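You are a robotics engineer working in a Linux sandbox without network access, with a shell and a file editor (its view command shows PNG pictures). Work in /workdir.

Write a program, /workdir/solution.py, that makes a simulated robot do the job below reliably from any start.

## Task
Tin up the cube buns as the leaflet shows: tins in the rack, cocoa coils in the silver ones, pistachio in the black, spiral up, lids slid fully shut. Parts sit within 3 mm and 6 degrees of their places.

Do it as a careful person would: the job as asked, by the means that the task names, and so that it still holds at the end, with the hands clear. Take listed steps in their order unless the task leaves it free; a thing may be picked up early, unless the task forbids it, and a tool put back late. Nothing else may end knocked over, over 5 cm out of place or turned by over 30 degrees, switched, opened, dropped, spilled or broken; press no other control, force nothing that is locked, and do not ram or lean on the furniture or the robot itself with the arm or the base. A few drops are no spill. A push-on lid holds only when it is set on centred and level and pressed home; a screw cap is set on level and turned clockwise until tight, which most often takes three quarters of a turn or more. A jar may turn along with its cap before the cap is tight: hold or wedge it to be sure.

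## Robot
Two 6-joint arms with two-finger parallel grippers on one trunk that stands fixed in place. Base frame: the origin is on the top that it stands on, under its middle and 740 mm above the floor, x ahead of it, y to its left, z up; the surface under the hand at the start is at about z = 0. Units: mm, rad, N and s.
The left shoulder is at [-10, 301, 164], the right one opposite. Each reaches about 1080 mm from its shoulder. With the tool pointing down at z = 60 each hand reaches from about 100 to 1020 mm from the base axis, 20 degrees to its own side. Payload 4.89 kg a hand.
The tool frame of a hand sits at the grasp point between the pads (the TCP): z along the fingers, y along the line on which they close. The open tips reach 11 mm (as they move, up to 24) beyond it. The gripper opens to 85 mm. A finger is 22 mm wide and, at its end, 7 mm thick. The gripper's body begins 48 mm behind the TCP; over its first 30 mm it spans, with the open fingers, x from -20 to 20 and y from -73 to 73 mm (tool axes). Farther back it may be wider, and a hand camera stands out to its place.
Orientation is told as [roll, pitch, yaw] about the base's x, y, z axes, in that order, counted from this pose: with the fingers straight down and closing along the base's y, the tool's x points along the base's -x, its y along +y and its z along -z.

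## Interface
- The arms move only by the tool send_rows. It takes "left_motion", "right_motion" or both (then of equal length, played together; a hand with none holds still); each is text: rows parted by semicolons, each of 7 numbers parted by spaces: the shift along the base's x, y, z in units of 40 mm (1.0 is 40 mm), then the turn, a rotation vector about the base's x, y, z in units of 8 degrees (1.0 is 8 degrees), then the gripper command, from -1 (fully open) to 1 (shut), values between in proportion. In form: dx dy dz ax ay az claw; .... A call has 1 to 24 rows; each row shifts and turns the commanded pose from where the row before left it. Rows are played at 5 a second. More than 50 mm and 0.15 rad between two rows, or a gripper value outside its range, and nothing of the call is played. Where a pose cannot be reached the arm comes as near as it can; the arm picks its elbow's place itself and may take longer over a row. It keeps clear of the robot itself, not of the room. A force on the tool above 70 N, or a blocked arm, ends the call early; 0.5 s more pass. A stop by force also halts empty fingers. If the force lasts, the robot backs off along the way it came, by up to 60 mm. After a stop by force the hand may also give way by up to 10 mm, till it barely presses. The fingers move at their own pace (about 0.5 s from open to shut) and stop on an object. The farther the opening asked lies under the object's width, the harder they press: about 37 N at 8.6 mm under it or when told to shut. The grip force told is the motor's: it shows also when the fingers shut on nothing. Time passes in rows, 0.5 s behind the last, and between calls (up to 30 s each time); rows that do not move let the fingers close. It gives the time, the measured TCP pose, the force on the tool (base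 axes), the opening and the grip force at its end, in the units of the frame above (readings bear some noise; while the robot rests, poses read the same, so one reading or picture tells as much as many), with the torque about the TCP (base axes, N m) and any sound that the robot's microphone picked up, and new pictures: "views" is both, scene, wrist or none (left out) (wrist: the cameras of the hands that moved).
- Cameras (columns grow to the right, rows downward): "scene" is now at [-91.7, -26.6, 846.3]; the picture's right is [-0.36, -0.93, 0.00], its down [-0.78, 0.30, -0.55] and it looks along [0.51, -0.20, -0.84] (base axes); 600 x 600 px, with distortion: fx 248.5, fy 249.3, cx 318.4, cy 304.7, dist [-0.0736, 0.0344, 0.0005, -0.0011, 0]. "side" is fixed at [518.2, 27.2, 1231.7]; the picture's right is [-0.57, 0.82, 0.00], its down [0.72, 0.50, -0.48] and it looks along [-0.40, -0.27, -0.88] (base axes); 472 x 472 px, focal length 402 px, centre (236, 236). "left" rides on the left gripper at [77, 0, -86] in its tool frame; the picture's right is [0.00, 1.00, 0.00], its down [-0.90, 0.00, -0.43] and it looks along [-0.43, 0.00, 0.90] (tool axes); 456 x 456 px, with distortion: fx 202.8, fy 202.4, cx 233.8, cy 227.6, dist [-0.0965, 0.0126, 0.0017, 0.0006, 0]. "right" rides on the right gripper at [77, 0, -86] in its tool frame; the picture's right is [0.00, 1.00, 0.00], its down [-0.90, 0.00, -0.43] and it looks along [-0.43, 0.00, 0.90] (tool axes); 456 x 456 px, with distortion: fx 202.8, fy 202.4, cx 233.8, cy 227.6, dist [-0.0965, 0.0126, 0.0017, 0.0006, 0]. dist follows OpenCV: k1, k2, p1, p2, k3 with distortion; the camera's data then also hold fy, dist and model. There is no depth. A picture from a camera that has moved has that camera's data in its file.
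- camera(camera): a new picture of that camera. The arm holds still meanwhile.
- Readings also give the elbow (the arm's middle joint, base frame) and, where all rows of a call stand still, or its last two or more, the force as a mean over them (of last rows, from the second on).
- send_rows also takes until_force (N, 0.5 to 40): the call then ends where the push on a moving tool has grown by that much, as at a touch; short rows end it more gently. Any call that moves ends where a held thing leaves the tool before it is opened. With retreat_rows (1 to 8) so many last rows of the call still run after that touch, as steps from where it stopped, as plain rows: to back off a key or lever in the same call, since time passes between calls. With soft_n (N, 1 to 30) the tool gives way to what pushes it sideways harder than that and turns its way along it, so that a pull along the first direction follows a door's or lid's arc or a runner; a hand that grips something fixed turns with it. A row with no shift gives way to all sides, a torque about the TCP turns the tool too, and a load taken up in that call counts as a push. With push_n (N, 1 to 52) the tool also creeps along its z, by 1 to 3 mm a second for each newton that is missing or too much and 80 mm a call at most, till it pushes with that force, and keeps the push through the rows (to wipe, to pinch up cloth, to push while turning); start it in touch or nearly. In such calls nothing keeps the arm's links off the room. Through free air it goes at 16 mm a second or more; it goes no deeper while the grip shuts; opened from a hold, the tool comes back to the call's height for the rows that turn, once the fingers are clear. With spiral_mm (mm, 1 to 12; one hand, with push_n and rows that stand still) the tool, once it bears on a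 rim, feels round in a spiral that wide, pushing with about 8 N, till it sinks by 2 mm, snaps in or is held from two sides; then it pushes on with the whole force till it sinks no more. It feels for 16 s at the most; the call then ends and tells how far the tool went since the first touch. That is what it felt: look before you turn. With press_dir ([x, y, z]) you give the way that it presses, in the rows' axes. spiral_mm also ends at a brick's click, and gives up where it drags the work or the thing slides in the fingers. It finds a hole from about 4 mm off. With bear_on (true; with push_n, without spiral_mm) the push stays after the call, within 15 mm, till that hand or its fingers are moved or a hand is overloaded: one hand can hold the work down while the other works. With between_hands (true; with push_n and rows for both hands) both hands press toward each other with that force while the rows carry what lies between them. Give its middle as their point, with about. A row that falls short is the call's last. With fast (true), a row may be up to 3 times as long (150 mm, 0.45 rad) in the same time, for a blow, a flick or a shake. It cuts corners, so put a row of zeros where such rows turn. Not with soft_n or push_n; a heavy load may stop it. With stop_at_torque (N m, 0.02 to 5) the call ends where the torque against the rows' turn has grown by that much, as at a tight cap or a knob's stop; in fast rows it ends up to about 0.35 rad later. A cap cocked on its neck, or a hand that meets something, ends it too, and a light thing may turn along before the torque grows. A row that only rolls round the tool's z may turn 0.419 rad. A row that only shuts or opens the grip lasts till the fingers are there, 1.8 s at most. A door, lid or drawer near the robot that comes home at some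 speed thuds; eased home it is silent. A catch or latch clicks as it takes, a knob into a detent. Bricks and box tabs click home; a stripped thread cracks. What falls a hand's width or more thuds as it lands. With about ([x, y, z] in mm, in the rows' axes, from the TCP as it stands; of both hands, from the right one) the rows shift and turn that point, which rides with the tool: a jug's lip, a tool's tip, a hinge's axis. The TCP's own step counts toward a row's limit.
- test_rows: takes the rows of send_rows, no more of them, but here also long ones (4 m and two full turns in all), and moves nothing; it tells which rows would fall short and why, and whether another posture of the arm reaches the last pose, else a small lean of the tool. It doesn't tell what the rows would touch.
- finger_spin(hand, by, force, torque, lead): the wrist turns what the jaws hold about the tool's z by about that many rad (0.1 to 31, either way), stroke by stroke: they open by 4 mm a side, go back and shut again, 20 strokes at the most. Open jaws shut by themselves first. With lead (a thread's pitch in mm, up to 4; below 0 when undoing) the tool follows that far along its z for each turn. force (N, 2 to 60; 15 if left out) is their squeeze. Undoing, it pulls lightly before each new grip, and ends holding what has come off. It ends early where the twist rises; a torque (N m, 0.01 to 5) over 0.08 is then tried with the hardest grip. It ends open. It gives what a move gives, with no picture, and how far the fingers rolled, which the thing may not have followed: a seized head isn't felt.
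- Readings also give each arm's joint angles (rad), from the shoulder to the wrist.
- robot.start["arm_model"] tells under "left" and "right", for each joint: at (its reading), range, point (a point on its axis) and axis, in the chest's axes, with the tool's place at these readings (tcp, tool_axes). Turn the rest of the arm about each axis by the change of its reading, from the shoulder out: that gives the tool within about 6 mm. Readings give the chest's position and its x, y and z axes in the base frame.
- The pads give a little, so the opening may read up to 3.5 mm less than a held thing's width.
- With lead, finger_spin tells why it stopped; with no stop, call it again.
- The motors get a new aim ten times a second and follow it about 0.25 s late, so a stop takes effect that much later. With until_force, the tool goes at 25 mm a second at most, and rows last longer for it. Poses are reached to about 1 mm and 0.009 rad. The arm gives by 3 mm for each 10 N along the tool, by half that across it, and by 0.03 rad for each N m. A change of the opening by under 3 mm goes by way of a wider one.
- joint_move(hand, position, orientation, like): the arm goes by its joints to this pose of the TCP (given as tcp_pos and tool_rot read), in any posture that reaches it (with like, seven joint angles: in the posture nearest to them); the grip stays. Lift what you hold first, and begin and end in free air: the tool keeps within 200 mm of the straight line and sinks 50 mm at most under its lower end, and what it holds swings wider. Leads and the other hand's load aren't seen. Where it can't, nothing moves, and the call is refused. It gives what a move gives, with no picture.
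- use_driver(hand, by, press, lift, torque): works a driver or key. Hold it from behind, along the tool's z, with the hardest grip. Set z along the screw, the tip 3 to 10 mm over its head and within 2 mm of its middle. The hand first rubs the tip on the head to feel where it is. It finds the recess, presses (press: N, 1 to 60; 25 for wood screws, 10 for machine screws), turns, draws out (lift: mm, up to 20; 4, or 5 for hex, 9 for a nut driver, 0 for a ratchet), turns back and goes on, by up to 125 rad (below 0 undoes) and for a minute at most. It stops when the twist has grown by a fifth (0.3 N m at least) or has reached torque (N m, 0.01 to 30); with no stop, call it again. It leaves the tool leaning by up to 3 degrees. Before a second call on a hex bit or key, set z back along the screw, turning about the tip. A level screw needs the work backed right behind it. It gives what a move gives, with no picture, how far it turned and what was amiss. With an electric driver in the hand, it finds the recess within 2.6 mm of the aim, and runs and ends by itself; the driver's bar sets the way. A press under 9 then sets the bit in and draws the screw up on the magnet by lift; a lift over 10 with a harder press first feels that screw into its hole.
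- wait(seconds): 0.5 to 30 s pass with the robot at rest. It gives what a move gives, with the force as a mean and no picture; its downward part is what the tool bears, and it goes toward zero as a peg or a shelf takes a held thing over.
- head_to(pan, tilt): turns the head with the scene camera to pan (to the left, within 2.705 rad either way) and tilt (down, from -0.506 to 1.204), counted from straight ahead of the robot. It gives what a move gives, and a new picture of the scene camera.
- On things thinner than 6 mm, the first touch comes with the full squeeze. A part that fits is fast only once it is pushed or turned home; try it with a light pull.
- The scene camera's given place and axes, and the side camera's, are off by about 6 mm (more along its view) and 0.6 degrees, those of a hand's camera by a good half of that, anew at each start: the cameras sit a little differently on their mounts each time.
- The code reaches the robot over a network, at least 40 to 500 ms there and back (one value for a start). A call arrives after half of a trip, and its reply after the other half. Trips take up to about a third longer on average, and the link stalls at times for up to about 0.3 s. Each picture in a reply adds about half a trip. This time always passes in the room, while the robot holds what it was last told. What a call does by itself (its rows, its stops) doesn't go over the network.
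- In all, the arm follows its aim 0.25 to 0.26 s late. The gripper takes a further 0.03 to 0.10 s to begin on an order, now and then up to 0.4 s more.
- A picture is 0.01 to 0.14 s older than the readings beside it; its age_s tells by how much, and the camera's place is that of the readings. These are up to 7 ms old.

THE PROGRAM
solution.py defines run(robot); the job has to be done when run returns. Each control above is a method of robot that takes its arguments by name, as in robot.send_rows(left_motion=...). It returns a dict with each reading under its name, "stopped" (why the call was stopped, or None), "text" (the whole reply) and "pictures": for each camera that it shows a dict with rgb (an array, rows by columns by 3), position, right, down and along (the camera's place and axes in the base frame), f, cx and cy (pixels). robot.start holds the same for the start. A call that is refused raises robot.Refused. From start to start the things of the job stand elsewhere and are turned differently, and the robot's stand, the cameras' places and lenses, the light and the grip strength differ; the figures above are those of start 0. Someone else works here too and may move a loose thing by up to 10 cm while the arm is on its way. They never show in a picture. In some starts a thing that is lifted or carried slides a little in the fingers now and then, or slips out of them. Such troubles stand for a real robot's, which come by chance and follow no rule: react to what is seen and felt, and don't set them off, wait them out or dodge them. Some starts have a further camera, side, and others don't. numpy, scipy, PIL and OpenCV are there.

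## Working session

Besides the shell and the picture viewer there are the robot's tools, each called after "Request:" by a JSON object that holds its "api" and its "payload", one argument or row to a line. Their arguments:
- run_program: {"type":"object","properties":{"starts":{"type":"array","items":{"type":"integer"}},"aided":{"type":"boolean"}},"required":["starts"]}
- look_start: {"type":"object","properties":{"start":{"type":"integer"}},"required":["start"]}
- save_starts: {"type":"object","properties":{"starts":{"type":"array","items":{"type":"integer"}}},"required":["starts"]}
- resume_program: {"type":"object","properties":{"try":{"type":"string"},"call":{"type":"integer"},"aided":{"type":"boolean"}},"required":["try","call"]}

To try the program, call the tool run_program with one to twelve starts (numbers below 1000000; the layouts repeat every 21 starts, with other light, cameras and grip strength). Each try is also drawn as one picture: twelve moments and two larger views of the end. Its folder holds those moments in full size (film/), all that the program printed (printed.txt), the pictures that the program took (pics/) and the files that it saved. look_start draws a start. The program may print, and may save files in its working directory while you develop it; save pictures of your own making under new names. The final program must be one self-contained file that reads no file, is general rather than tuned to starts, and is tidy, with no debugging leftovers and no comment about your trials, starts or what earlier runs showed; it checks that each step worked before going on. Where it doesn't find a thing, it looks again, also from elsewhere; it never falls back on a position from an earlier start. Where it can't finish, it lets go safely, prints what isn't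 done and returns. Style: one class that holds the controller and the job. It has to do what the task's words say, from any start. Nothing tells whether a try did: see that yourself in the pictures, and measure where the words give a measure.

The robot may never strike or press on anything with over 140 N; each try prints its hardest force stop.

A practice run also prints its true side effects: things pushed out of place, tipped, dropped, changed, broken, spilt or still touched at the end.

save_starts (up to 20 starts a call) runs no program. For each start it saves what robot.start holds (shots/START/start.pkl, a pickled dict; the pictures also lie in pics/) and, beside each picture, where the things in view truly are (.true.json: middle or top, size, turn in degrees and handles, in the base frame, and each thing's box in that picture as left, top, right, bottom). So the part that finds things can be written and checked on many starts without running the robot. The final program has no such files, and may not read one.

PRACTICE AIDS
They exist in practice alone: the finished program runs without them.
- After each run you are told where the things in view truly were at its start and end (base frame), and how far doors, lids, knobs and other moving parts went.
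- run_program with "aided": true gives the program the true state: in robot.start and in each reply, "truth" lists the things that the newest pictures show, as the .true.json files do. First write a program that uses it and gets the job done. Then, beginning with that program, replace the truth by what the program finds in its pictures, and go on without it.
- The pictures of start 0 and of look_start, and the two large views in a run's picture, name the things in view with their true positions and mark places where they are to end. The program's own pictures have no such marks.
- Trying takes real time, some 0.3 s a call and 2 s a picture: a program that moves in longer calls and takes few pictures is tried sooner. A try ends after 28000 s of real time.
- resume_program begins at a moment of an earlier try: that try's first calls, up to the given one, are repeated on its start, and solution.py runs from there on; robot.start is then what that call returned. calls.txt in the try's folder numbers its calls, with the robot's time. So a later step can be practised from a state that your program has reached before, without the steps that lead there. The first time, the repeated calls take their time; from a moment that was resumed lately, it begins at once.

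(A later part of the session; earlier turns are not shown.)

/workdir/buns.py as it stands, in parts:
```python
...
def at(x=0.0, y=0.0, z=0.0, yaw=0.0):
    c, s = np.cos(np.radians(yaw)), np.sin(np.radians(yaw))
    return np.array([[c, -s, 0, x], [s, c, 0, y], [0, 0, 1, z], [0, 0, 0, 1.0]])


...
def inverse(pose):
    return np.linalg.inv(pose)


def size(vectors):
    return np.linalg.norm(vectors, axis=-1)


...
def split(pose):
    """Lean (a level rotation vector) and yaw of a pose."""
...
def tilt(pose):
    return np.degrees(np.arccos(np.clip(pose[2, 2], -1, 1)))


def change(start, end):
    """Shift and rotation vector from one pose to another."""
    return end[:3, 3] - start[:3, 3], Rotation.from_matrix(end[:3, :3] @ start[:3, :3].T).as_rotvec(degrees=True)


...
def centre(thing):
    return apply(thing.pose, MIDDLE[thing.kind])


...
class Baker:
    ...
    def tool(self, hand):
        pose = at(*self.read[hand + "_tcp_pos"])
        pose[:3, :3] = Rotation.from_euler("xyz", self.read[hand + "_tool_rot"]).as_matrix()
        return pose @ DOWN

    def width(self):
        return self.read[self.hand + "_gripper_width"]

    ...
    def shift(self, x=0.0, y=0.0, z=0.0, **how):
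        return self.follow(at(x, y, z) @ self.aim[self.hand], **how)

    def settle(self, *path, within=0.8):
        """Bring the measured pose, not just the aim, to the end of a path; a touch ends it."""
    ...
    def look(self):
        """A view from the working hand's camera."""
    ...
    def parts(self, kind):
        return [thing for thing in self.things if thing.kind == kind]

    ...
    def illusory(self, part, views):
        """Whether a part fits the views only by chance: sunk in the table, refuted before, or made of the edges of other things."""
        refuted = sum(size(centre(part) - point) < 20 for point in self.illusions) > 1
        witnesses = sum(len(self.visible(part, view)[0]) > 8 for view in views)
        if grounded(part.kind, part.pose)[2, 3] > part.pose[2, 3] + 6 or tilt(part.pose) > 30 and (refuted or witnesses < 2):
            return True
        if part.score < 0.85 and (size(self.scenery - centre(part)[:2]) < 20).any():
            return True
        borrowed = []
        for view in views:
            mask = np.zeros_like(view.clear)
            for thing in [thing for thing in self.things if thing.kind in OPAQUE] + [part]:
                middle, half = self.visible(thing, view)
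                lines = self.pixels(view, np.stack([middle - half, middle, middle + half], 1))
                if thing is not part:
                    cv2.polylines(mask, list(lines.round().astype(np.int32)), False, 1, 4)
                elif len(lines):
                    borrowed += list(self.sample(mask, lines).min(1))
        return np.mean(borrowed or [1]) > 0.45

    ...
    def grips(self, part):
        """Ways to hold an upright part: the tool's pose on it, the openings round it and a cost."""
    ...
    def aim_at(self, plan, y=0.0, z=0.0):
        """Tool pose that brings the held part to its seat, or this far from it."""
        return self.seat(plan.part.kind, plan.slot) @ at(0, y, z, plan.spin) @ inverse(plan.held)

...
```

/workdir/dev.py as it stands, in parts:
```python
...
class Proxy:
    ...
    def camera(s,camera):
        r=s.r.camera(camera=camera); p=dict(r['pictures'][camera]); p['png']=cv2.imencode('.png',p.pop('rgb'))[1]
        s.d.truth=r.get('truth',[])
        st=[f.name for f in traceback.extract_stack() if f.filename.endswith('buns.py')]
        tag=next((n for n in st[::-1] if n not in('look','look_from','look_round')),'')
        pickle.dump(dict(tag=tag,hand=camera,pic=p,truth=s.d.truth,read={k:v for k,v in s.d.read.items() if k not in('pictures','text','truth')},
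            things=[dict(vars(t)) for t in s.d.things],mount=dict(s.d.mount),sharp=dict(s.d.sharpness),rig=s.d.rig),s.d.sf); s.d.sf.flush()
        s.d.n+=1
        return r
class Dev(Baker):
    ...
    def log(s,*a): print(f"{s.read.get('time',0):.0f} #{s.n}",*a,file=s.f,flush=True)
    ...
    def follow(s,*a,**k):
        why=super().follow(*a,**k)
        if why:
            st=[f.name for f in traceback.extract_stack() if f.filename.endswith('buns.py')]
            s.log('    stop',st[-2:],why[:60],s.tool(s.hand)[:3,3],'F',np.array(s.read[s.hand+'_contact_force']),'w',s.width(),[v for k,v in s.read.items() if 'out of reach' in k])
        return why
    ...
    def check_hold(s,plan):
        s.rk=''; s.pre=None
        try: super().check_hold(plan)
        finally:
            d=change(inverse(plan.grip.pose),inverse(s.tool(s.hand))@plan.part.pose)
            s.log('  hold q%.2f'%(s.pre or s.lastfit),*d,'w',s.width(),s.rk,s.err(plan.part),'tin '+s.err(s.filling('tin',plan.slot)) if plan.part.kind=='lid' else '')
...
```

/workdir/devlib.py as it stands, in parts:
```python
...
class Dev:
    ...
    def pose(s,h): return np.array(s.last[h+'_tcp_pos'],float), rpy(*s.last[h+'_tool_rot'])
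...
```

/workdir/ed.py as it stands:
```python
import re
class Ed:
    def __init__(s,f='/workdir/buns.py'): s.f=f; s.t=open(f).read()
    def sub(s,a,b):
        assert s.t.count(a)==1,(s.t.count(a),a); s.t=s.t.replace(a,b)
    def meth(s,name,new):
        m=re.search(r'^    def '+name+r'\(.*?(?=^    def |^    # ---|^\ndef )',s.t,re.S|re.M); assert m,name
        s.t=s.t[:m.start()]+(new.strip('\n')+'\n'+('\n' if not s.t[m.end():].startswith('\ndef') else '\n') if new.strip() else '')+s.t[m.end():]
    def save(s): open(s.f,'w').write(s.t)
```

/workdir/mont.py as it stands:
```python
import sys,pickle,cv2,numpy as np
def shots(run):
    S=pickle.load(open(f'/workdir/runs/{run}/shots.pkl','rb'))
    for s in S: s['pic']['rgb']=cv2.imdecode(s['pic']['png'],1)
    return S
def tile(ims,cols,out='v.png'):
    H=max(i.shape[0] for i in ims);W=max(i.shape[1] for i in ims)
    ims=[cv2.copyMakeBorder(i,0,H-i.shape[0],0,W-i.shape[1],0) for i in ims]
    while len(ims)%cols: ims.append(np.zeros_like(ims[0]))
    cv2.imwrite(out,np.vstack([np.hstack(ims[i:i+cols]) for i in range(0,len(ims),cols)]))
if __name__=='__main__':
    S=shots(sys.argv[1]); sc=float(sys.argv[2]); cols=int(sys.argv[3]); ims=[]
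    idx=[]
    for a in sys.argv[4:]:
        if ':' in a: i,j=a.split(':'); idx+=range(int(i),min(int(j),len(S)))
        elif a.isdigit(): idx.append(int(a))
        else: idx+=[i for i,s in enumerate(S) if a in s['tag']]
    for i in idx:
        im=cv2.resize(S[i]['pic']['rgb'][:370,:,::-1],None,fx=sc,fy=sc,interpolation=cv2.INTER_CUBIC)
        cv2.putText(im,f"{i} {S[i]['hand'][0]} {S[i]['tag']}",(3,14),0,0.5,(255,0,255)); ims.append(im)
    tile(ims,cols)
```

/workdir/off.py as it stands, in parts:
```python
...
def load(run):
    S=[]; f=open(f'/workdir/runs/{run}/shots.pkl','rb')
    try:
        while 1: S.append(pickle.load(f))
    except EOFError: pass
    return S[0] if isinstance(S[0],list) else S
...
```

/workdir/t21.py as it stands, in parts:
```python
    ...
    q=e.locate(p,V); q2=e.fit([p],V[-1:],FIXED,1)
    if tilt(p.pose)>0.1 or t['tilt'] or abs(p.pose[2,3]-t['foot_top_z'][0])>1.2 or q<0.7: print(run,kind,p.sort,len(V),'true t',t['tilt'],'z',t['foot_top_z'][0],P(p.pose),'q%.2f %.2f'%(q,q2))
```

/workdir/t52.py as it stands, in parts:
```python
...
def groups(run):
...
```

```bash
cd /workdir && python - <<'E'
from ed import *
e=Ed()
e.sub('''        if part.score < 0.85 and (size(self.scenery - centre(part)[:2]) < 20).any():
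            return True
''','''        in_clutter = part.kind != "coil" and (size(self.scenery - centre(part)[:2]) < 20).any()
        if in_clutter and part.score < (0.74 if tilt(part.pose) < 1 else 0.85):
            return True
''')
e.save()
E
cat > t66.py <<'E'
import re,glob,numpy as np
np.set_printoptions(suppress=True,precision=2,linewidth=190)
R=[]
for run in sorted(glob.glob('runs/02[3-79]_*')+glob.glob('runs/03*')):
    L=open(run+'/log.txt').read().split('\n'); plan=None
    for i,l in enumerate(L):
        if 'PLAN' in l: plan=re.search(r'PLAN lid .*-> (\d) (\w+) lean (\d+)/\d+ w (\d+)',l); first=True
        m=re.search(r'hold q(\S+) \[(.*?)\] \[(.*?)\] w (\S+) rack q(\S+) \[.*?\] ERR\[(.*?)\] tilt(\d+) tin ERR\[(.*?)\]',l)
        if m and plan:
            nxt=next(x for x in L[i+1:] if "'shift']" not in x)
            jam='genexpr' in nxt; fail='BACK OUT' in nxt or 'hold' in nxt
            v=lambda k:np.array(m.group(k).split(),float); rel=v(6)-v(8)
            if abs(rel).max()<8: R.append((run[5:],jam,fail,first,int(plan.group(3)),int(plan.group(4)),*v(2),*v(3),int(m.group(7)),*rel,int(plan.group(1)),plan.group(2)=='left',nxt))
            first=False
A=np.array([r[1:-1] for r in R],float); print(len(A),'jam',A[:,0].sum(),'other',A[:,1].sum())
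for name,key in (('first',A[:,2]),('lean',A[:,3]),('width',A[:,4]),('tilt',A[:,11]),('lateral',np.round(abs(A[:,13])*2)/2),('slipz',np.round(A[:,7]/2)*2),('along',np.round(A[:,12])),('slot',A[:,15])):
    print(name,[f"{k:g}:{A[key==k,0].sum():.0f}/{(key==k).sum()}" for k in np.unique(key)])
for r in R:
    if r[1] or r[2]: print(r[0],'first' if r[3] else 'again','lean',r[4],'w',r[5],'slip',np.array(r[6:9]),'turn',np.array(r[9:12]),'tilt',r[12],'rel',np.array(r[13:16]),re.sub(r'.*(row \d+).*?F (\[.*?\]).*',r'\1 \2',r[-1])[:60])
E
python t66.py
```

```text
431 jam 72.0 other 5.0
first ['0:25/82', '1:47/349']
lean ['0:24/172', '1:1/2', '3:0/2', '5:0/1', '8:0/2', '11:0/2', '12:0/1', '15:22/128', '16:0/9', '17:3/4', '30:21/90', '31:0/2', '45:1/16']
width ['3:67/378', '70:5/53']
tilt ['0:33/321', '1:13/44', '2:11/18', '3:10/20', '4:1/11', '5:0/5', '6:0/3', '7:0/1', '9:0/1', '10:1/1', '13:2/4', '15:0/1', '22:1/1']
lateral ['0:13/100', '0.5:29/184', '1:20/97', '1.5:4/36', '2:5/11', '2.5:0/1', '3:0/1', '7:1/1']
slipz ['-4:5/11', '-2:14/151', '0:19/199', '2:9/32', '4:13/24', '6:10/12', '8:2/2']
along ['-3:0/1', '-2:11/36', '-1:21/146', '-0:36/215', '1:3/28', '2:1/5']
slot ['0:23/104', '1:9/87', '2:24/121', '3:16/119']
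023_start63 first lean 15 w 3 slip [-0.4 -0.3 -3.5] turn [ 0.  -4.4  0.1] tilt 0 rel [-0.1  0.8  3.2] row 6 [0.5 0.4 0.9]
023_start63 again lean 15 w 3 slip [-1.  -0.6 -4.1] turn [ 0.  -5.   0.3] tilt 5 rel [-1.6  0.   2.6] 608 #88   hold q0.69 [-5.8 -0.6  8.5] [ 0.  -3.   0.3] w 2.9
023_start63 first lean 30 w 3 slip [-4.8  0.  -1. ] turn [-0.1 -7.7  0.1] tilt 10 rel [-1.3  1.2  0.4] row 6 [-0.2 -0.6  1.2]
023_start64 first lean 30 w 3 slip [1.1 0.3 2.7] turn [-0.   0.1  0. ] tilt 3 rel [-0.4  0.6  0.9] row 5 [ 0.3 -0.3  0.7]
023_start64 again lean 30 w 3 slip [0.9 0.1 2. ] turn [-0.1  0.   0. ] tilt 3 rel [ 0.4 -0.3  1.2] row 6 [-0.1 -0.1  3.6]
023_start64 again lean 30 w 3 slip [-1.8 -0.1  5. ] turn [-0.  0. -0.] tilt 0 rel [ 0.2 -2.2  0.8] row 7 [ 0.2 -0.6  0.7]
023_start67 first lean 0 w 3 slip [2.2 1.  7.1] turn [-0.1 -0.2  0.1] tilt 2 rel [-0.7 -1.1  3.4] row 4 [-0.6 -0.4  1.6]
023_start67 again lean 0 w 3 slip [2.8 0.4 5.3] turn [-0.  -0.2  0.1] tilt 2 rel [-2.  -0.8  4.1] row 5 [ 0.2 -2.3  1.7]
023_start67 again lean 0 w 3 slip [2.7 0.1 5.5] turn [-0.  -0.2  0. ] tilt 2 rel [-1.8 -0.5  3. ] row 6 [ 0.6 -1.1  2.7]
023_start68 first lean 30 w 3 slip [-1.8  0.   4.4] turn [-0.  -0.1 -0.1] tilt 1 rel [-0.1 -0.4 -0.4] row 5 [-0.3  0.5  0.4]
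023_start68 again lean 30 w 3 slip [-2.   0.5  4.2] turn [ 0.  -0.1 -0.1] tilt 2 rel [-0.3 -0.3 -0.1] row 6 [-0.5 -0.9  1.3]
023_start68 again lean 30 w 3 slip [-1.8 -0.1  3.8] turn [ 0.  -0.2 -0.1] tilt 1 rel [0.3 0.4 0.5] row 6 [-0.2 -0.2 -1. ]
023_start68 first lean 0 w 3 slip [1.4 0.6 2.2] turn [ 0.2 -0.  -0. ] tilt 0 rel [-1.6  1.1  2.2] row 5 [-0.1  0.8 -1.1]
023_start68 again lean 0 w 3 slip [1.6 0.4 1.2] turn [ 0.1  0.  -0. ] tilt 1 rel [-1.5  0.3  2.1] row 5 [-0.7 -1.6 -0.1]
023_start69 first lean 30 w 3 slip [ 2.2  0.1 -0.3] turn [0.  0.1 0.1] tilt 0 rel [-2.1 -1.9  1.2] row 7 [ 1.2 -1.6  0.3]
023_start73 first lean 15 w 3 slip [-0.4  0.  -1.1] turn [ 0. -0.  0.] tilt 0 rel [ 0.6 -0.2  0.4] row 6 [-0.2 -0.8  3.5]
025_start101 first lean 1 w 3 slip [-2.2  0.   1.4] turn [ 0.1  0.1 -0.1] tilt 0 rel [-1.4 -1.1  1.5] row 7 [-0.3 -1.   0.6]
025_start101 first lean 45 w 70 slip [ 0.3 -0.2  0.4] turn [ 0.1  0.  -0. ] tilt 0 rel [-2.7  0.1  1.9] 661 #97   hold q0.97 [1.6 0.  0.7] [ 0.1 12.3 -0.2] w 69.7 r
025_start101 again lean 45 w 70 slip [1.6 0.  0.7] turn [ 0.1 12.3 -0.2] tilt 13 rel [-2.3  0.4  1.1] row 5 [ 0.3 -0.8 -0.4]
025_start101 first lean 30 w 70 slip [-1.  -0.2  0.3] turn [0.1 0.1 0. ] tilt 0 rel [-0.7 -0.1  1.6] row 6 [0.3 0.4 0.7]
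025_start102 first lean 0 w 3 slip [-1.6  0.2  6.3] turn [-0.1 -0.1  0. ] tilt 1 rel [-0.4 -0.1  0.9] row 7 [-0.5  0.6  3.5]
025_start102 again lean 0 w 3 slip [-1.5  0.2  5.7] turn [-0.1  0.   0. ] tilt 0 rel [-2.  -1.2  1. ] row 7 [-0.1 -0.1  3.7]
025_start102 first lean 0 w 3 slip [-0.  -0.  -1.9] turn [0. 0. 0.] tilt 0 rel [0.  0.9 0.8] row 7 [1.  0.3 0.8]
025_start109 first lean 30 w 70 slip [1.3 0.8 0.4] turn [-0.  -0.  -0.2] tilt 0 rel [0.4 1.  0.7] row 5 [-1.4  0.2  0.2]
026_start113 first lean 15 w 3 slip [-2.6 -0.1 -0.3] turn [0.1 0.  0. ] tilt 0 rel [-0.4  0.8 -0.6] row 6 [-0.2  0.4  0.1]
026_start113 first lean 30 w 70 slip [-0.5  0.5 -0.5] turn [ 0.1 -0.1  0. ] tilt 1 rel [-0.7 -0.2  0.9] row 6 [ 0.5 -0.2 -2.5]
026_start114 first lean 0 w 3 slip [ 0.7  0.7 -0.6] turn [-0.  -0.   0.1] tilt 0 rel [-1.5  0.5  1.5] row 6 [0.  0.7 0.9]
026_start120 first lean 15 w 3 slip [-1.5  0.4 -0.3] turn [-0.  -3.2 -0.1] tilt 0 rel [-1.3  0.   1.4] row 6 [-0.3  0.2  0.9]
026_start120 again lean 15 w 3 slip [-1.5  0.4 -0.7] turn [-0.  -3.4 -0.1] tilt 3 rel [ 0.4 -1.9  0.9] row 6 [ 0.1 -0.2  0.3]
026_start120 first lean 30 w 3 slip [-1.7  0.8  4.7] turn [-0.1 -0.1 -0.1] tilt 2 rel [-0.3 -0.6 -0. ] row 5 [0.  0.3 1.8]
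026_start120 again lean 30 w 3 slip [-1.5  0.5  4. ] turn [-0.1 -0.1 -0.1] tilt 2 rel [ 1.3 -0.9  0.6] row 5 [-0.6  0.2  1.1]
026_start120 first lean 30 w 3 slip [-1.5  0.4  0.3] turn [-0.1 -0.1  0. ] tilt 0 rel [ 0.2 -1.  -0.4] row 6 [-0.4  0.  -0.6]
026_start121 first lean 30 w 3 slip [-1.7  0.5  2.5] turn [-0.1 -0.1  0. ] tilt 1 rel [ 0.4 -0.5 -0. ] row 5 [ 0.1 -0.2  1.3]
026_start134 first lean 15 w 3 slip [-1.1 -0.  -1.1] turn [-0.1 -3.2 -0.2] tilt 0 rel [-0.6  1.   1. ] row 5 [0.8 0.5 0.6]
027_start141 first lean 0 w 3 slip [0.3 0.7 6.7] turn [-0.2  0.   0. ] tilt 0 rel [-1.   0.7  1.6] row 6 [1.5 0.8 2.6]
027_start141 again lean 0 w 3 slip [0.4 0.7 5.9] turn [-0.1  0.   0. ] tilt 1 rel [-0.4 -0.2  1.3] row 6 [-0.1  1.2  0.4]
027_start141 first lean 0 w 3 slip [1.5 0.7 3. ] turn [-0.   0.1  0.1] tilt 1 rel [ 0.  -1.3  1.9] 1154 #175   hold q0.78 [4.6 1.2 0.2] [-0.2  9.1 -0.1] w 2.8 
027_start141 first lean 15 w 3 slip [-0.7  0.8  5. ] turn [-0.1  0.  -0. ] tilt 2 rel [-0.2 -1.6  1.1] 1218 #183   hold q0.62 [-0.2  1.2  8.2] [-0.1 -0.  -0.1] w 2
027_start141 again lean 15 w 3 slip [-0.2  1.2  8.2] turn [-0.1 -0.  -0.1] tilt 13 rel [-0.1 -2.2 -2.9] row 3 [-1.1 -1.   2.3]
027_start141 first lean 17 w 3 slip [ 1.2 -0.2  1.1] turn [ 0.   0.1 -0. ] tilt 2 rel [-1.8 -1.6  3.5] row 4 [-0.4 -1.4  3. ]
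027_start142 first lean 0 w 3 slip [ 0.1  0.  -2.2] turn [0.  0.1 0.1] tilt 0 rel [-1.4  0.4  2. ] row 5 [-0.8 -1.7  2.5]
027_start88 first lean 15 w 3 slip [-1.3  0.3 -2.2] turn [ 0.1 -3.8  0. ] tilt 0 rel [-0.3  1.9  1.6] row 6 [-0.5 -0.6 -0.6]
027_start88 again lean 15 w 3 slip [-1.6  0.4 -2. ] turn [ 0.1 -3.5 -0.2] tilt 4 rel [-0.4  0.1  1.7] row 6 [-0.1 -0.4  0.6]
027_start95 first lean 15 w 3 slip [ 0.4  0.2 -2.1] turn [-0.  -3.6 -0.1] tilt 0 rel [-0.2  0.4  2.1] row 6 [0.2 0.8 0.7]
029_start140 first lean 15 w 70 slip [-0.5  0.2 -0.5] turn [-0. -0. -0.] tilt 0 rel [ 0.5 -0.6  0.3] row 6 [ 0.4  0.  -0.9]
029_start142 first lean 30 w 3 slip [ 0.1  0.2 -0.5] turn [ 0.  -3.5  0.1] tilt 0 rel [-1.2  0.9  1.6] row 5 [0.5 0.2 0.3]
029_start143 first lean 15 w 3 slip [0.  0.2 0.4] turn [-0.  -3.1 -0.2] tilt 0 rel [-0.6 -1.3  1.9] row 5 [-0.5 -0.7  1.1]
029_start162 first lean 0 w 3 slip [-0.5 -0.1 -1.9] turn [-0.1 -0.   0. ] tilt 0 rel [-1.   0.5  1.4] row 3 [ 0.4 -0.1  3. ]
029_start162 again lean 0 w 3 slip [-0.6  0.  -2. ] turn [-0.3 -0.1  0.1] tilt 0 rel [-0.4  0.5  1.5] row 5 [0.3 1.9 1.1]
029_start163 again lean 30 w 3 slip [ 0.4  0.4 -1.5] turn [-0.  -0.   0.1] tilt 0 rel [-0.7  0.5  0.6] 1619 #244 BACK OUT holding True the lid does not slide on
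029_start163 first lean 17 w 3 slip [ 0.2  0.6 -3. ] turn [ 0.1 -0.1  0.1] tilt 3 rel [-0.7 -0.4  1.4] row 6 [ 0.1 -0.4  1.5]
029_start163 again lean 17 w 3 slip [ 0.2  0.6 -3.4] turn [ 0.1 -0.1  0.1] tilt 3 rel [ 0.7 -0.6  0.9] row 6 [-0.4 -0.5 -0.9]
029_start163 first lean 0 w 3 slip [-0.2  0.7 -3. ] turn [ 0.1 -0.   0. ] tilt 3 rel [-0.5  0.7  1.7] row 6 [-2.6 -0.2  0.7]
029_start163 again lean 0 w 3 slip [-0.8  0.2 -3.4] turn [ 0.2 -0.1  0.1] tilt 2 rel [0.5 0.1 2.2] row 6 [-2.3  0.3 -0.4]
029_start163 first lean 0 w 3 slip [-2.1 -0.3 -2.6] turn [-0.1 -0.1  0. ] tilt 2 rel [0.1 0.7 1. ] row 6 [ 0.2  0.3 -0.5]
029_start163 again lean 0 w 3 slip [-1.9  0.1 -2.3] turn [-0.1 -0.2 -0.1] tilt 2 rel [-1.3  0.2  0.9] row 6 [-1.9  0.3  0.1]
030_start162 first lean 0 w 3 slip [ 0.9  0.3 -1.1] turn [-0.1  0.1  0.1] tilt 0 rel [-0.3  0.5  0.9] row 7 [0.9 0.  2. ]
031_start168 first lean 15 w 3 slip [-0.5  0.4 -2.8] turn [-0.1 -3.4 -0.2] tilt 0 rel [-0.2 -0.9  2.3] row 5 [ 0.1 -0.4 -0.4]
031_start168 first lean 15 w 3 slip [-1.3  1.2  1.7] turn [-0.1 -3.2 -0.2] tilt 0 rel [ 1.8 -0.4 -0.6] row 5 [-0.1  0.4 -0.8]
031_start168 first lean 30 w 3 slip [-5.2  0.1  3.9] turn [ -0.2 -10.2   0. ] tilt 22 rel [-0.4 -7.1  5.6] row 4 [ 0.3 -1.2  5.3]
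032_start171 first lean 15 w 3 slip [-1.5  0.1  3.4] turn [-0.1  0.  -0. ] tilt 1 rel [-0.1  0.7  0.4] row 5 [ 0.8 -1.   0.3]
032_start171 again lean 15 w 3 slip [-1.9  0.3  3.1] turn [-0.  0. -0.] tilt 1 rel [-0.9  0.   0.7] row 5 [0.8 0.5 0.6]
032_start171 first lean 30 w 3 slip [-2.3  0.2  5.4] turn [-0.1  0.  -0. ] tilt 3 rel [ 0.3 -1.2 -0.6] row 6 [0.1 0.3 0.4]
032_start171 again lean 30 w 3 slip [-1.8  0.5  4.9] turn [-0.1  0.   0. ] tilt 2 rel [-0.6 -0.4  0.4] row 5 [0.7 0.  1.6]
032_start171 first lean 0 w 3 slip [-0.8  0.7  1.5] turn [-0.1  0.1  0. ] tilt 1 rel [-1.6 -0.2  1.2] row 6 [ 0.2  0.  -0.1]
032_start176 first lean 15 w 3 slip [-1.2  0.   5.4] turn [0.2 0.1 0. ] tilt 1 rel [-0.9  0.   2.3] row 5 [-0.5 -0.4  2.7]
032_start176 again lean 15 w 3 slip [-1.3  0.2  3.4] turn [ 0.2 -3.7 -0.2] tilt 1 rel [-1.4 -0.4  2.7] row 5 [-0.1  0.1  1.5]
032_start176 first lean 30 w 3 slip [0.1 0.3 0.3] turn [0.1 0.  0. ] tilt 3 rel [-2.2  0.9  1.8] row 5 [-0.7 -0.4  2. ]
032_start176 again lean 30 w 3 slip [ 0.4  0.2 -0. ] turn [0.2 0.1 0.1] tilt 3 rel [0.  0.5 1.9] row 6 [0.5 0.3 0.5]
032_start177 first lean 0 w 3 slip [ 0.2 -0.   3.3] turn [0.  0.1 0. ] tilt 0 rel [-1.1 -0.4  2.4] row 6 [ 0.8 -0.1  1. ]
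032_start177 again lean 0 w 3 slip [0.3 0.2 3. ] turn [-0.   0.2  0. ] tilt 0 rel [-0.3 -0.4  2. ] row 7 [-0.4  0.3  3.5]
032_start178 first lean 15 w 3 slip [-0.9  0.1 -2. ] turn [-0.1 -3.4 -0.1] tilt 0 rel [-0.5 -1.4  0.8] row 5 [0.6 0.5 0.8]
032_start179 first lean 15 w 3 slip [-0.2  0.7 -0.8] turn [-0.1 -3.4 -0.2] tilt 0 rel [0.  0.  1.1] row 5 [ 0.4 -1.5  0.4]
032_start179 again lean 15 w 3 slip [-0.3  0.6 -0.6] turn [-0.1  0.1 -0. ] tilt 3 rel [-0.4  1.1  0.3] row 6 [-0.2 -0.4 -0.6]
032_start179 first lean 15 w 3 slip [-1.  -0.6 -0.1] turn [-0.1 -0.1 -0.1] tilt 1 rel [0.2 0.8 1.2] row 6 [1.2 2.1 0.9]
032_start181 first lean 0 w 3 slip [0.3 0.  6. ] turn [-0.1  0.1  0. ] tilt 0 rel [-0.9  1.2  0.9] row 6 [-0.8  1.5  4.4]
032_start181 again lean 0 w 3 slip [ 0.4 -0.6  5.7] turn [0.1 0.1 0. ] tilt 0 rel [-1.   1.7  0.5] row 6 [0.9 3.5 3. ]
```

```bash
cd /workdir && cat >> t66.py <<'E'
print('SWINGS')
for r in R:
    if abs(r[10])>2.5: print(r[0][:3],r[0][9:],'jam' if r[1] else 'ok ','first' if r[3] else 'again','lean',r[4],'w',r[5],'swing',r[10],'tilt',r[12])
E
python t66.py | sed -n '/SWINGS/,$p' | awk '{k=$3" "$4" lean"$6" w"$8" sw"int($10)" tilt"$12; c[k]++} END{for(k in c) print k,c[k]}' | sort -k4,6; grep -l "soft_n" *.py old/*.py; ls -t e*.py | head -3; cat e13.py | head -50
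```

```text
  lean w sw0 tilt 1
jam first lean30 w3 sw-10 tilt22 1
ok again lean30 w3 sw-10 tilt3 1
ok again lean30 w3 sw-12 tilt3 1
ok again lean17 w3 sw-13 tilt15 1
jam first lean15 w3 sw-3 tilt0 9
jam first lean30 w3 sw-3 tilt0 1
jam again lean15 w3 sw-3 tilt1 1
ok first lean12 w3 sw-3 tilt2 1
jam again lean15 w3 sw-3 tilt3 1
jam again lean15 w3 sw-3 tilt4 1
ok again lean16 w3 sw-3 tilt4 1
ok first lean30 w3 sw-3 tilt4 1
jam first lean15 w3 sw-4 tilt0 1
ok again lean15 w3 sw-4 tilt4 2
ok again lean15 w3 sw-4 tilt5 1
ok again lean15 w3 sw-5 tilt5 2
ok again lean16 w3 sw-5 tilt5 1
ok again lean3 w3 sw-5 tilt5 1
ok first lean45 w3 sw-5 tilt6 1
jam first lean30 w3 sw-7 tilt10 1
ok again lean16 w3 sw3 tilt4 1
ok first lean30 w3 sw3 tilt4 1
ok again lean31 w3 sw5 tilt6 1
ok again lean30 w3 sw5 tilt9 1
ok again lean15 w3 sw7 tilt7 1
ok again lean30 w3 sw9 tilt0 1
ok again lean0 w3 sw9 tilt13 1
ok again lean30 w70 sw-2 tilt3 1
jam again lean45 w70 sw12 tilt13 1
ok again lean30 w70 sw12 tilt13 1
ok again lean15 w70 sw5 tilt6 1
e13.py
e12.py
e11.py
from ed import Ed
e=Ed()
e.sub('''            self.fit_best(part, [part.pose @ about(MIDDLE["tin"], turn) for turn in CUBE_TURNS], views, FREE)
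''','''            first = part.pose
            self.fit_best(part, [first @ about(MIDDLE["tin"], turn) for turn in CUBE_TURNS], views, FREE,
                          lambda pose: 0.04 * (size(change(first, pose)[1]) > 45))
''')
e.sub('''    def fit_best(self, part, guesses, views, play, doubt=lambda pose: 0, **how):''','''    def fit_best(self, part, guesses, views, play, doubt, **how):''')
e.sub('''        least = self.believable(part)
''','''        least = self.believable(part) * (0.9 if tilt(part.pose) > 30 else 1)
''')
e.sub('''        if why and size(change(self.tool(self.hand), plan.pick)[0]) > 4:''','''        if why and size(change(self.tool(self.hand), plan.pick)[0]) > grip.play + 1.5:''')
e.save()
```

```bash
cd /workdir && cat > mkjam.py <<'E'
from off import *
import re
C={}
for run in sorted(glob.glob('runs/031*')+glob.glob('runs/032*')):
    S=load(run[5:]); L=open(run+'/log.txt').read().split('\n')
    cams=[int(l.split()[0]) for l in open(run+'/calls.txt') if l.split()[-1]=='camera']
    for i,l in enumerate(L):
        if 'PLAN' in l: plan=re.search(r'PLAN lid \((\S+?),(\S+?),.*-> (\d) (\w+) lean (\d+)/\d+ w (\d+)',l); first=True
        m=re.search(r'#(\d+)   hold q',l)
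        if m and plan and first:
            first=False
            if 'genexpr' in next(x for x in L[i+1:] if "'shift']" not in x):
                n=int(m.group(1))-1; s=S[n]; key=round(s['read']['time'],1)
                C[key]=dict(shot={k:v for k,v in s.items() if k!='pic'},slot=int(plan.group(3)),w=int(plan.group(6)),xy=np.array(plan.groups()[:2],float))
                print(run[5:],cams[n]-1,key,'lean',plan.group(5),l[8:75],re.search(r'tilt\d+',l).group())
pickle.dump(C,open('jams.pkl','wb'))
E
python mkjam.py
cat > exp.py <<'E'
from dev import *
def setup(robot,cls=Dev):
    C=pickle.load(open('/workdir/jams.pkl','rb')); c=C[min(C,key=lambda k:abs(k-robot.start['time']))]; s=c['shot']
    s0=pickle.load(open('/workdir/shots/0/start.pkl','rb'))
    class R:
        start=dict(s0,**{k:v for k,v in robot.start.items() if k!='pictures'}); Refused=robot.Refused
        def __getattr__(self,k): return getattr(robot,k)
    e=cls(R()); e.mount=dict(s['mount']); e.sharpness=dict(s['sharp']); e.rig=s['rig']; e.things=[Record(**t) for t in s['things']]; e.rack=e.parts('rack')[0]; e.hand=s['hand']
    e.gap[e.hand]=max(0,c['w']-11); part=min([p for p in e.parts('lid') if p.slot is None],key=lambda p:size(p.pose[:2,3]-c['xy']))
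    want=inverse(e.seat('lid',c['slot'])@at(z=16))@e.tool(e.hand)
    grip=min(e.grips(part),key=lambda g:sum(map(size,change(g.pose,want))))
    return e,Record(part=part,hand=e.hand,grip=grip,pick=part.pose@grip.pose,slot=c['slot'],spin=0,held=inverse(grip.pose))
def state(e,plan,tag='',zero=None):
    seat=e.seat('lid',plan.slot); d,t=change(at(),inverse(seat)@e.tool(e.hand)@plan.held)
    F=np.array(e.read[e.hand+'_contact_force'])@seat[:3,:3]; M=np.array(e.read[e.hand+'_moment'])@seat[:3,:3]
    print(tag,d,'F',F,'M',np.round(M*100),'w',e.width())
def truth(e,plan):
    e.look(); c=e.seat('lid',plan.slot)[:3,3]
    print('  truth',[(t['name'][:5],t['centre'],t['yaw'],t['tilt'],t['foot_top_z']) for t in e.truth if size(np.subtract(t['centre'],c)[:2])<62 and 'coil' not in t['name']])
E
cat > solution.py <<'E'
import sys; sys.path.insert(0,'/workdir')
from exp import *
def run(robot):
    e,plan=setup(robot)
    e.check_hold(plan); e.settle(e.aim_at(plan,z=4),within=0.6); e.follow(rest=2); state(e,plan,'over')
    t=e.shift(z=-9,step=1,until_force=2.5); state(e,plan,'touch'); z=e.tool(e.hand)[2,3]-e.aim_at(plan)[2,3]+0.3
    e.follow(rest=2); state(e,plan,'rest'); truth(e,plan)
    for y in range(0,26,3):
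        e.follow(e.aim_at(plan,y,z),step=3,rest=2); state(e,plan,y)
        if size(e.read[e.hand+'_contact_force'])>7: break
    truth(e,plan)
E
```

```text
031_start168 503 564.3 lean 15    hold q0.81 [-0.5  0.4 -2.8] [-0.1 -3.4 -0.2] w 2.4 rack q0.90 [0 tilt0
031_start168 537 611.0 lean 15    hold q0.80 [-1.3  1.2  1.7] [-0.1 -3.2 -0.2] w 3.0 rack q0.84 [0 tilt0
031_start168 614 712.5 lean 30    hold q0.64 [-5.2  0.1  3.9] [ -0.2 -10.2   0. ] w 3.1 rack q0.55 tilt22
032_start171 583 732.7 lean 15    hold q0.87 [-1.5  0.1  3.4] [-0.1  0.  -0. ] w 2.8 rack q0.73 [  tilt1
032_start171 664 835.8 lean 30    hold q0.96 [-2.3  0.2  5.4] [-0.1  0.  -0. ] w 2.7 rack q0.76 [0 tilt3
032_start171 708 891.2 lean 0    hold q0.76 [-0.8  0.7  1.5] [-0.1  0.1  0. ] w 2.7 rack q0.77 [0 tilt1
032_start176 438 490.5 lean 15   hold q0.91 [-1.2  0.   5.4] [0.2 0.1 0. ] w 2.8 rack q0.87 [ 0. - tilt1
032_start176 492 568.0 lean 30   hold q0.88 [0.1 0.3 0.3] [0.1 0.  0. ] w 2.8 rack q0.79 [0. 0.] E tilt3
032_start177 497 627.2 lean 0   hold q0.76 [ 0.2 -0.   3.3] [0.  0.1 0. ] w 2.6 rack q0.71 [-0.   tilt0
032_start178 361 426.7 lean 15   hold q0.75 [-0.9  0.1 -2. ] [-0.1 -3.4 -0.1] w 2.7 rack q0.79 [0. tilt0
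032_start179 458 565.5 lean 15   hold q0.70 [-0.2  0.7 -0.8] [-0.1 -3.4 -0.2] w 2.7 rack q0.85 [0. tilt0
032_start179 516 644.4 lean 15    hold q0.78 [-1.  -0.6 -0.1] [-0.1 -0.1 -0.1] w 2.7 rack q0.69 [  tilt1
032_start181 456 578.0 lean 0   hold q0.70 [0.3 0.  6. ] [-0.1  0.1  0. ] w 3.0 rack q0.81 [0. 0. tilt0
```

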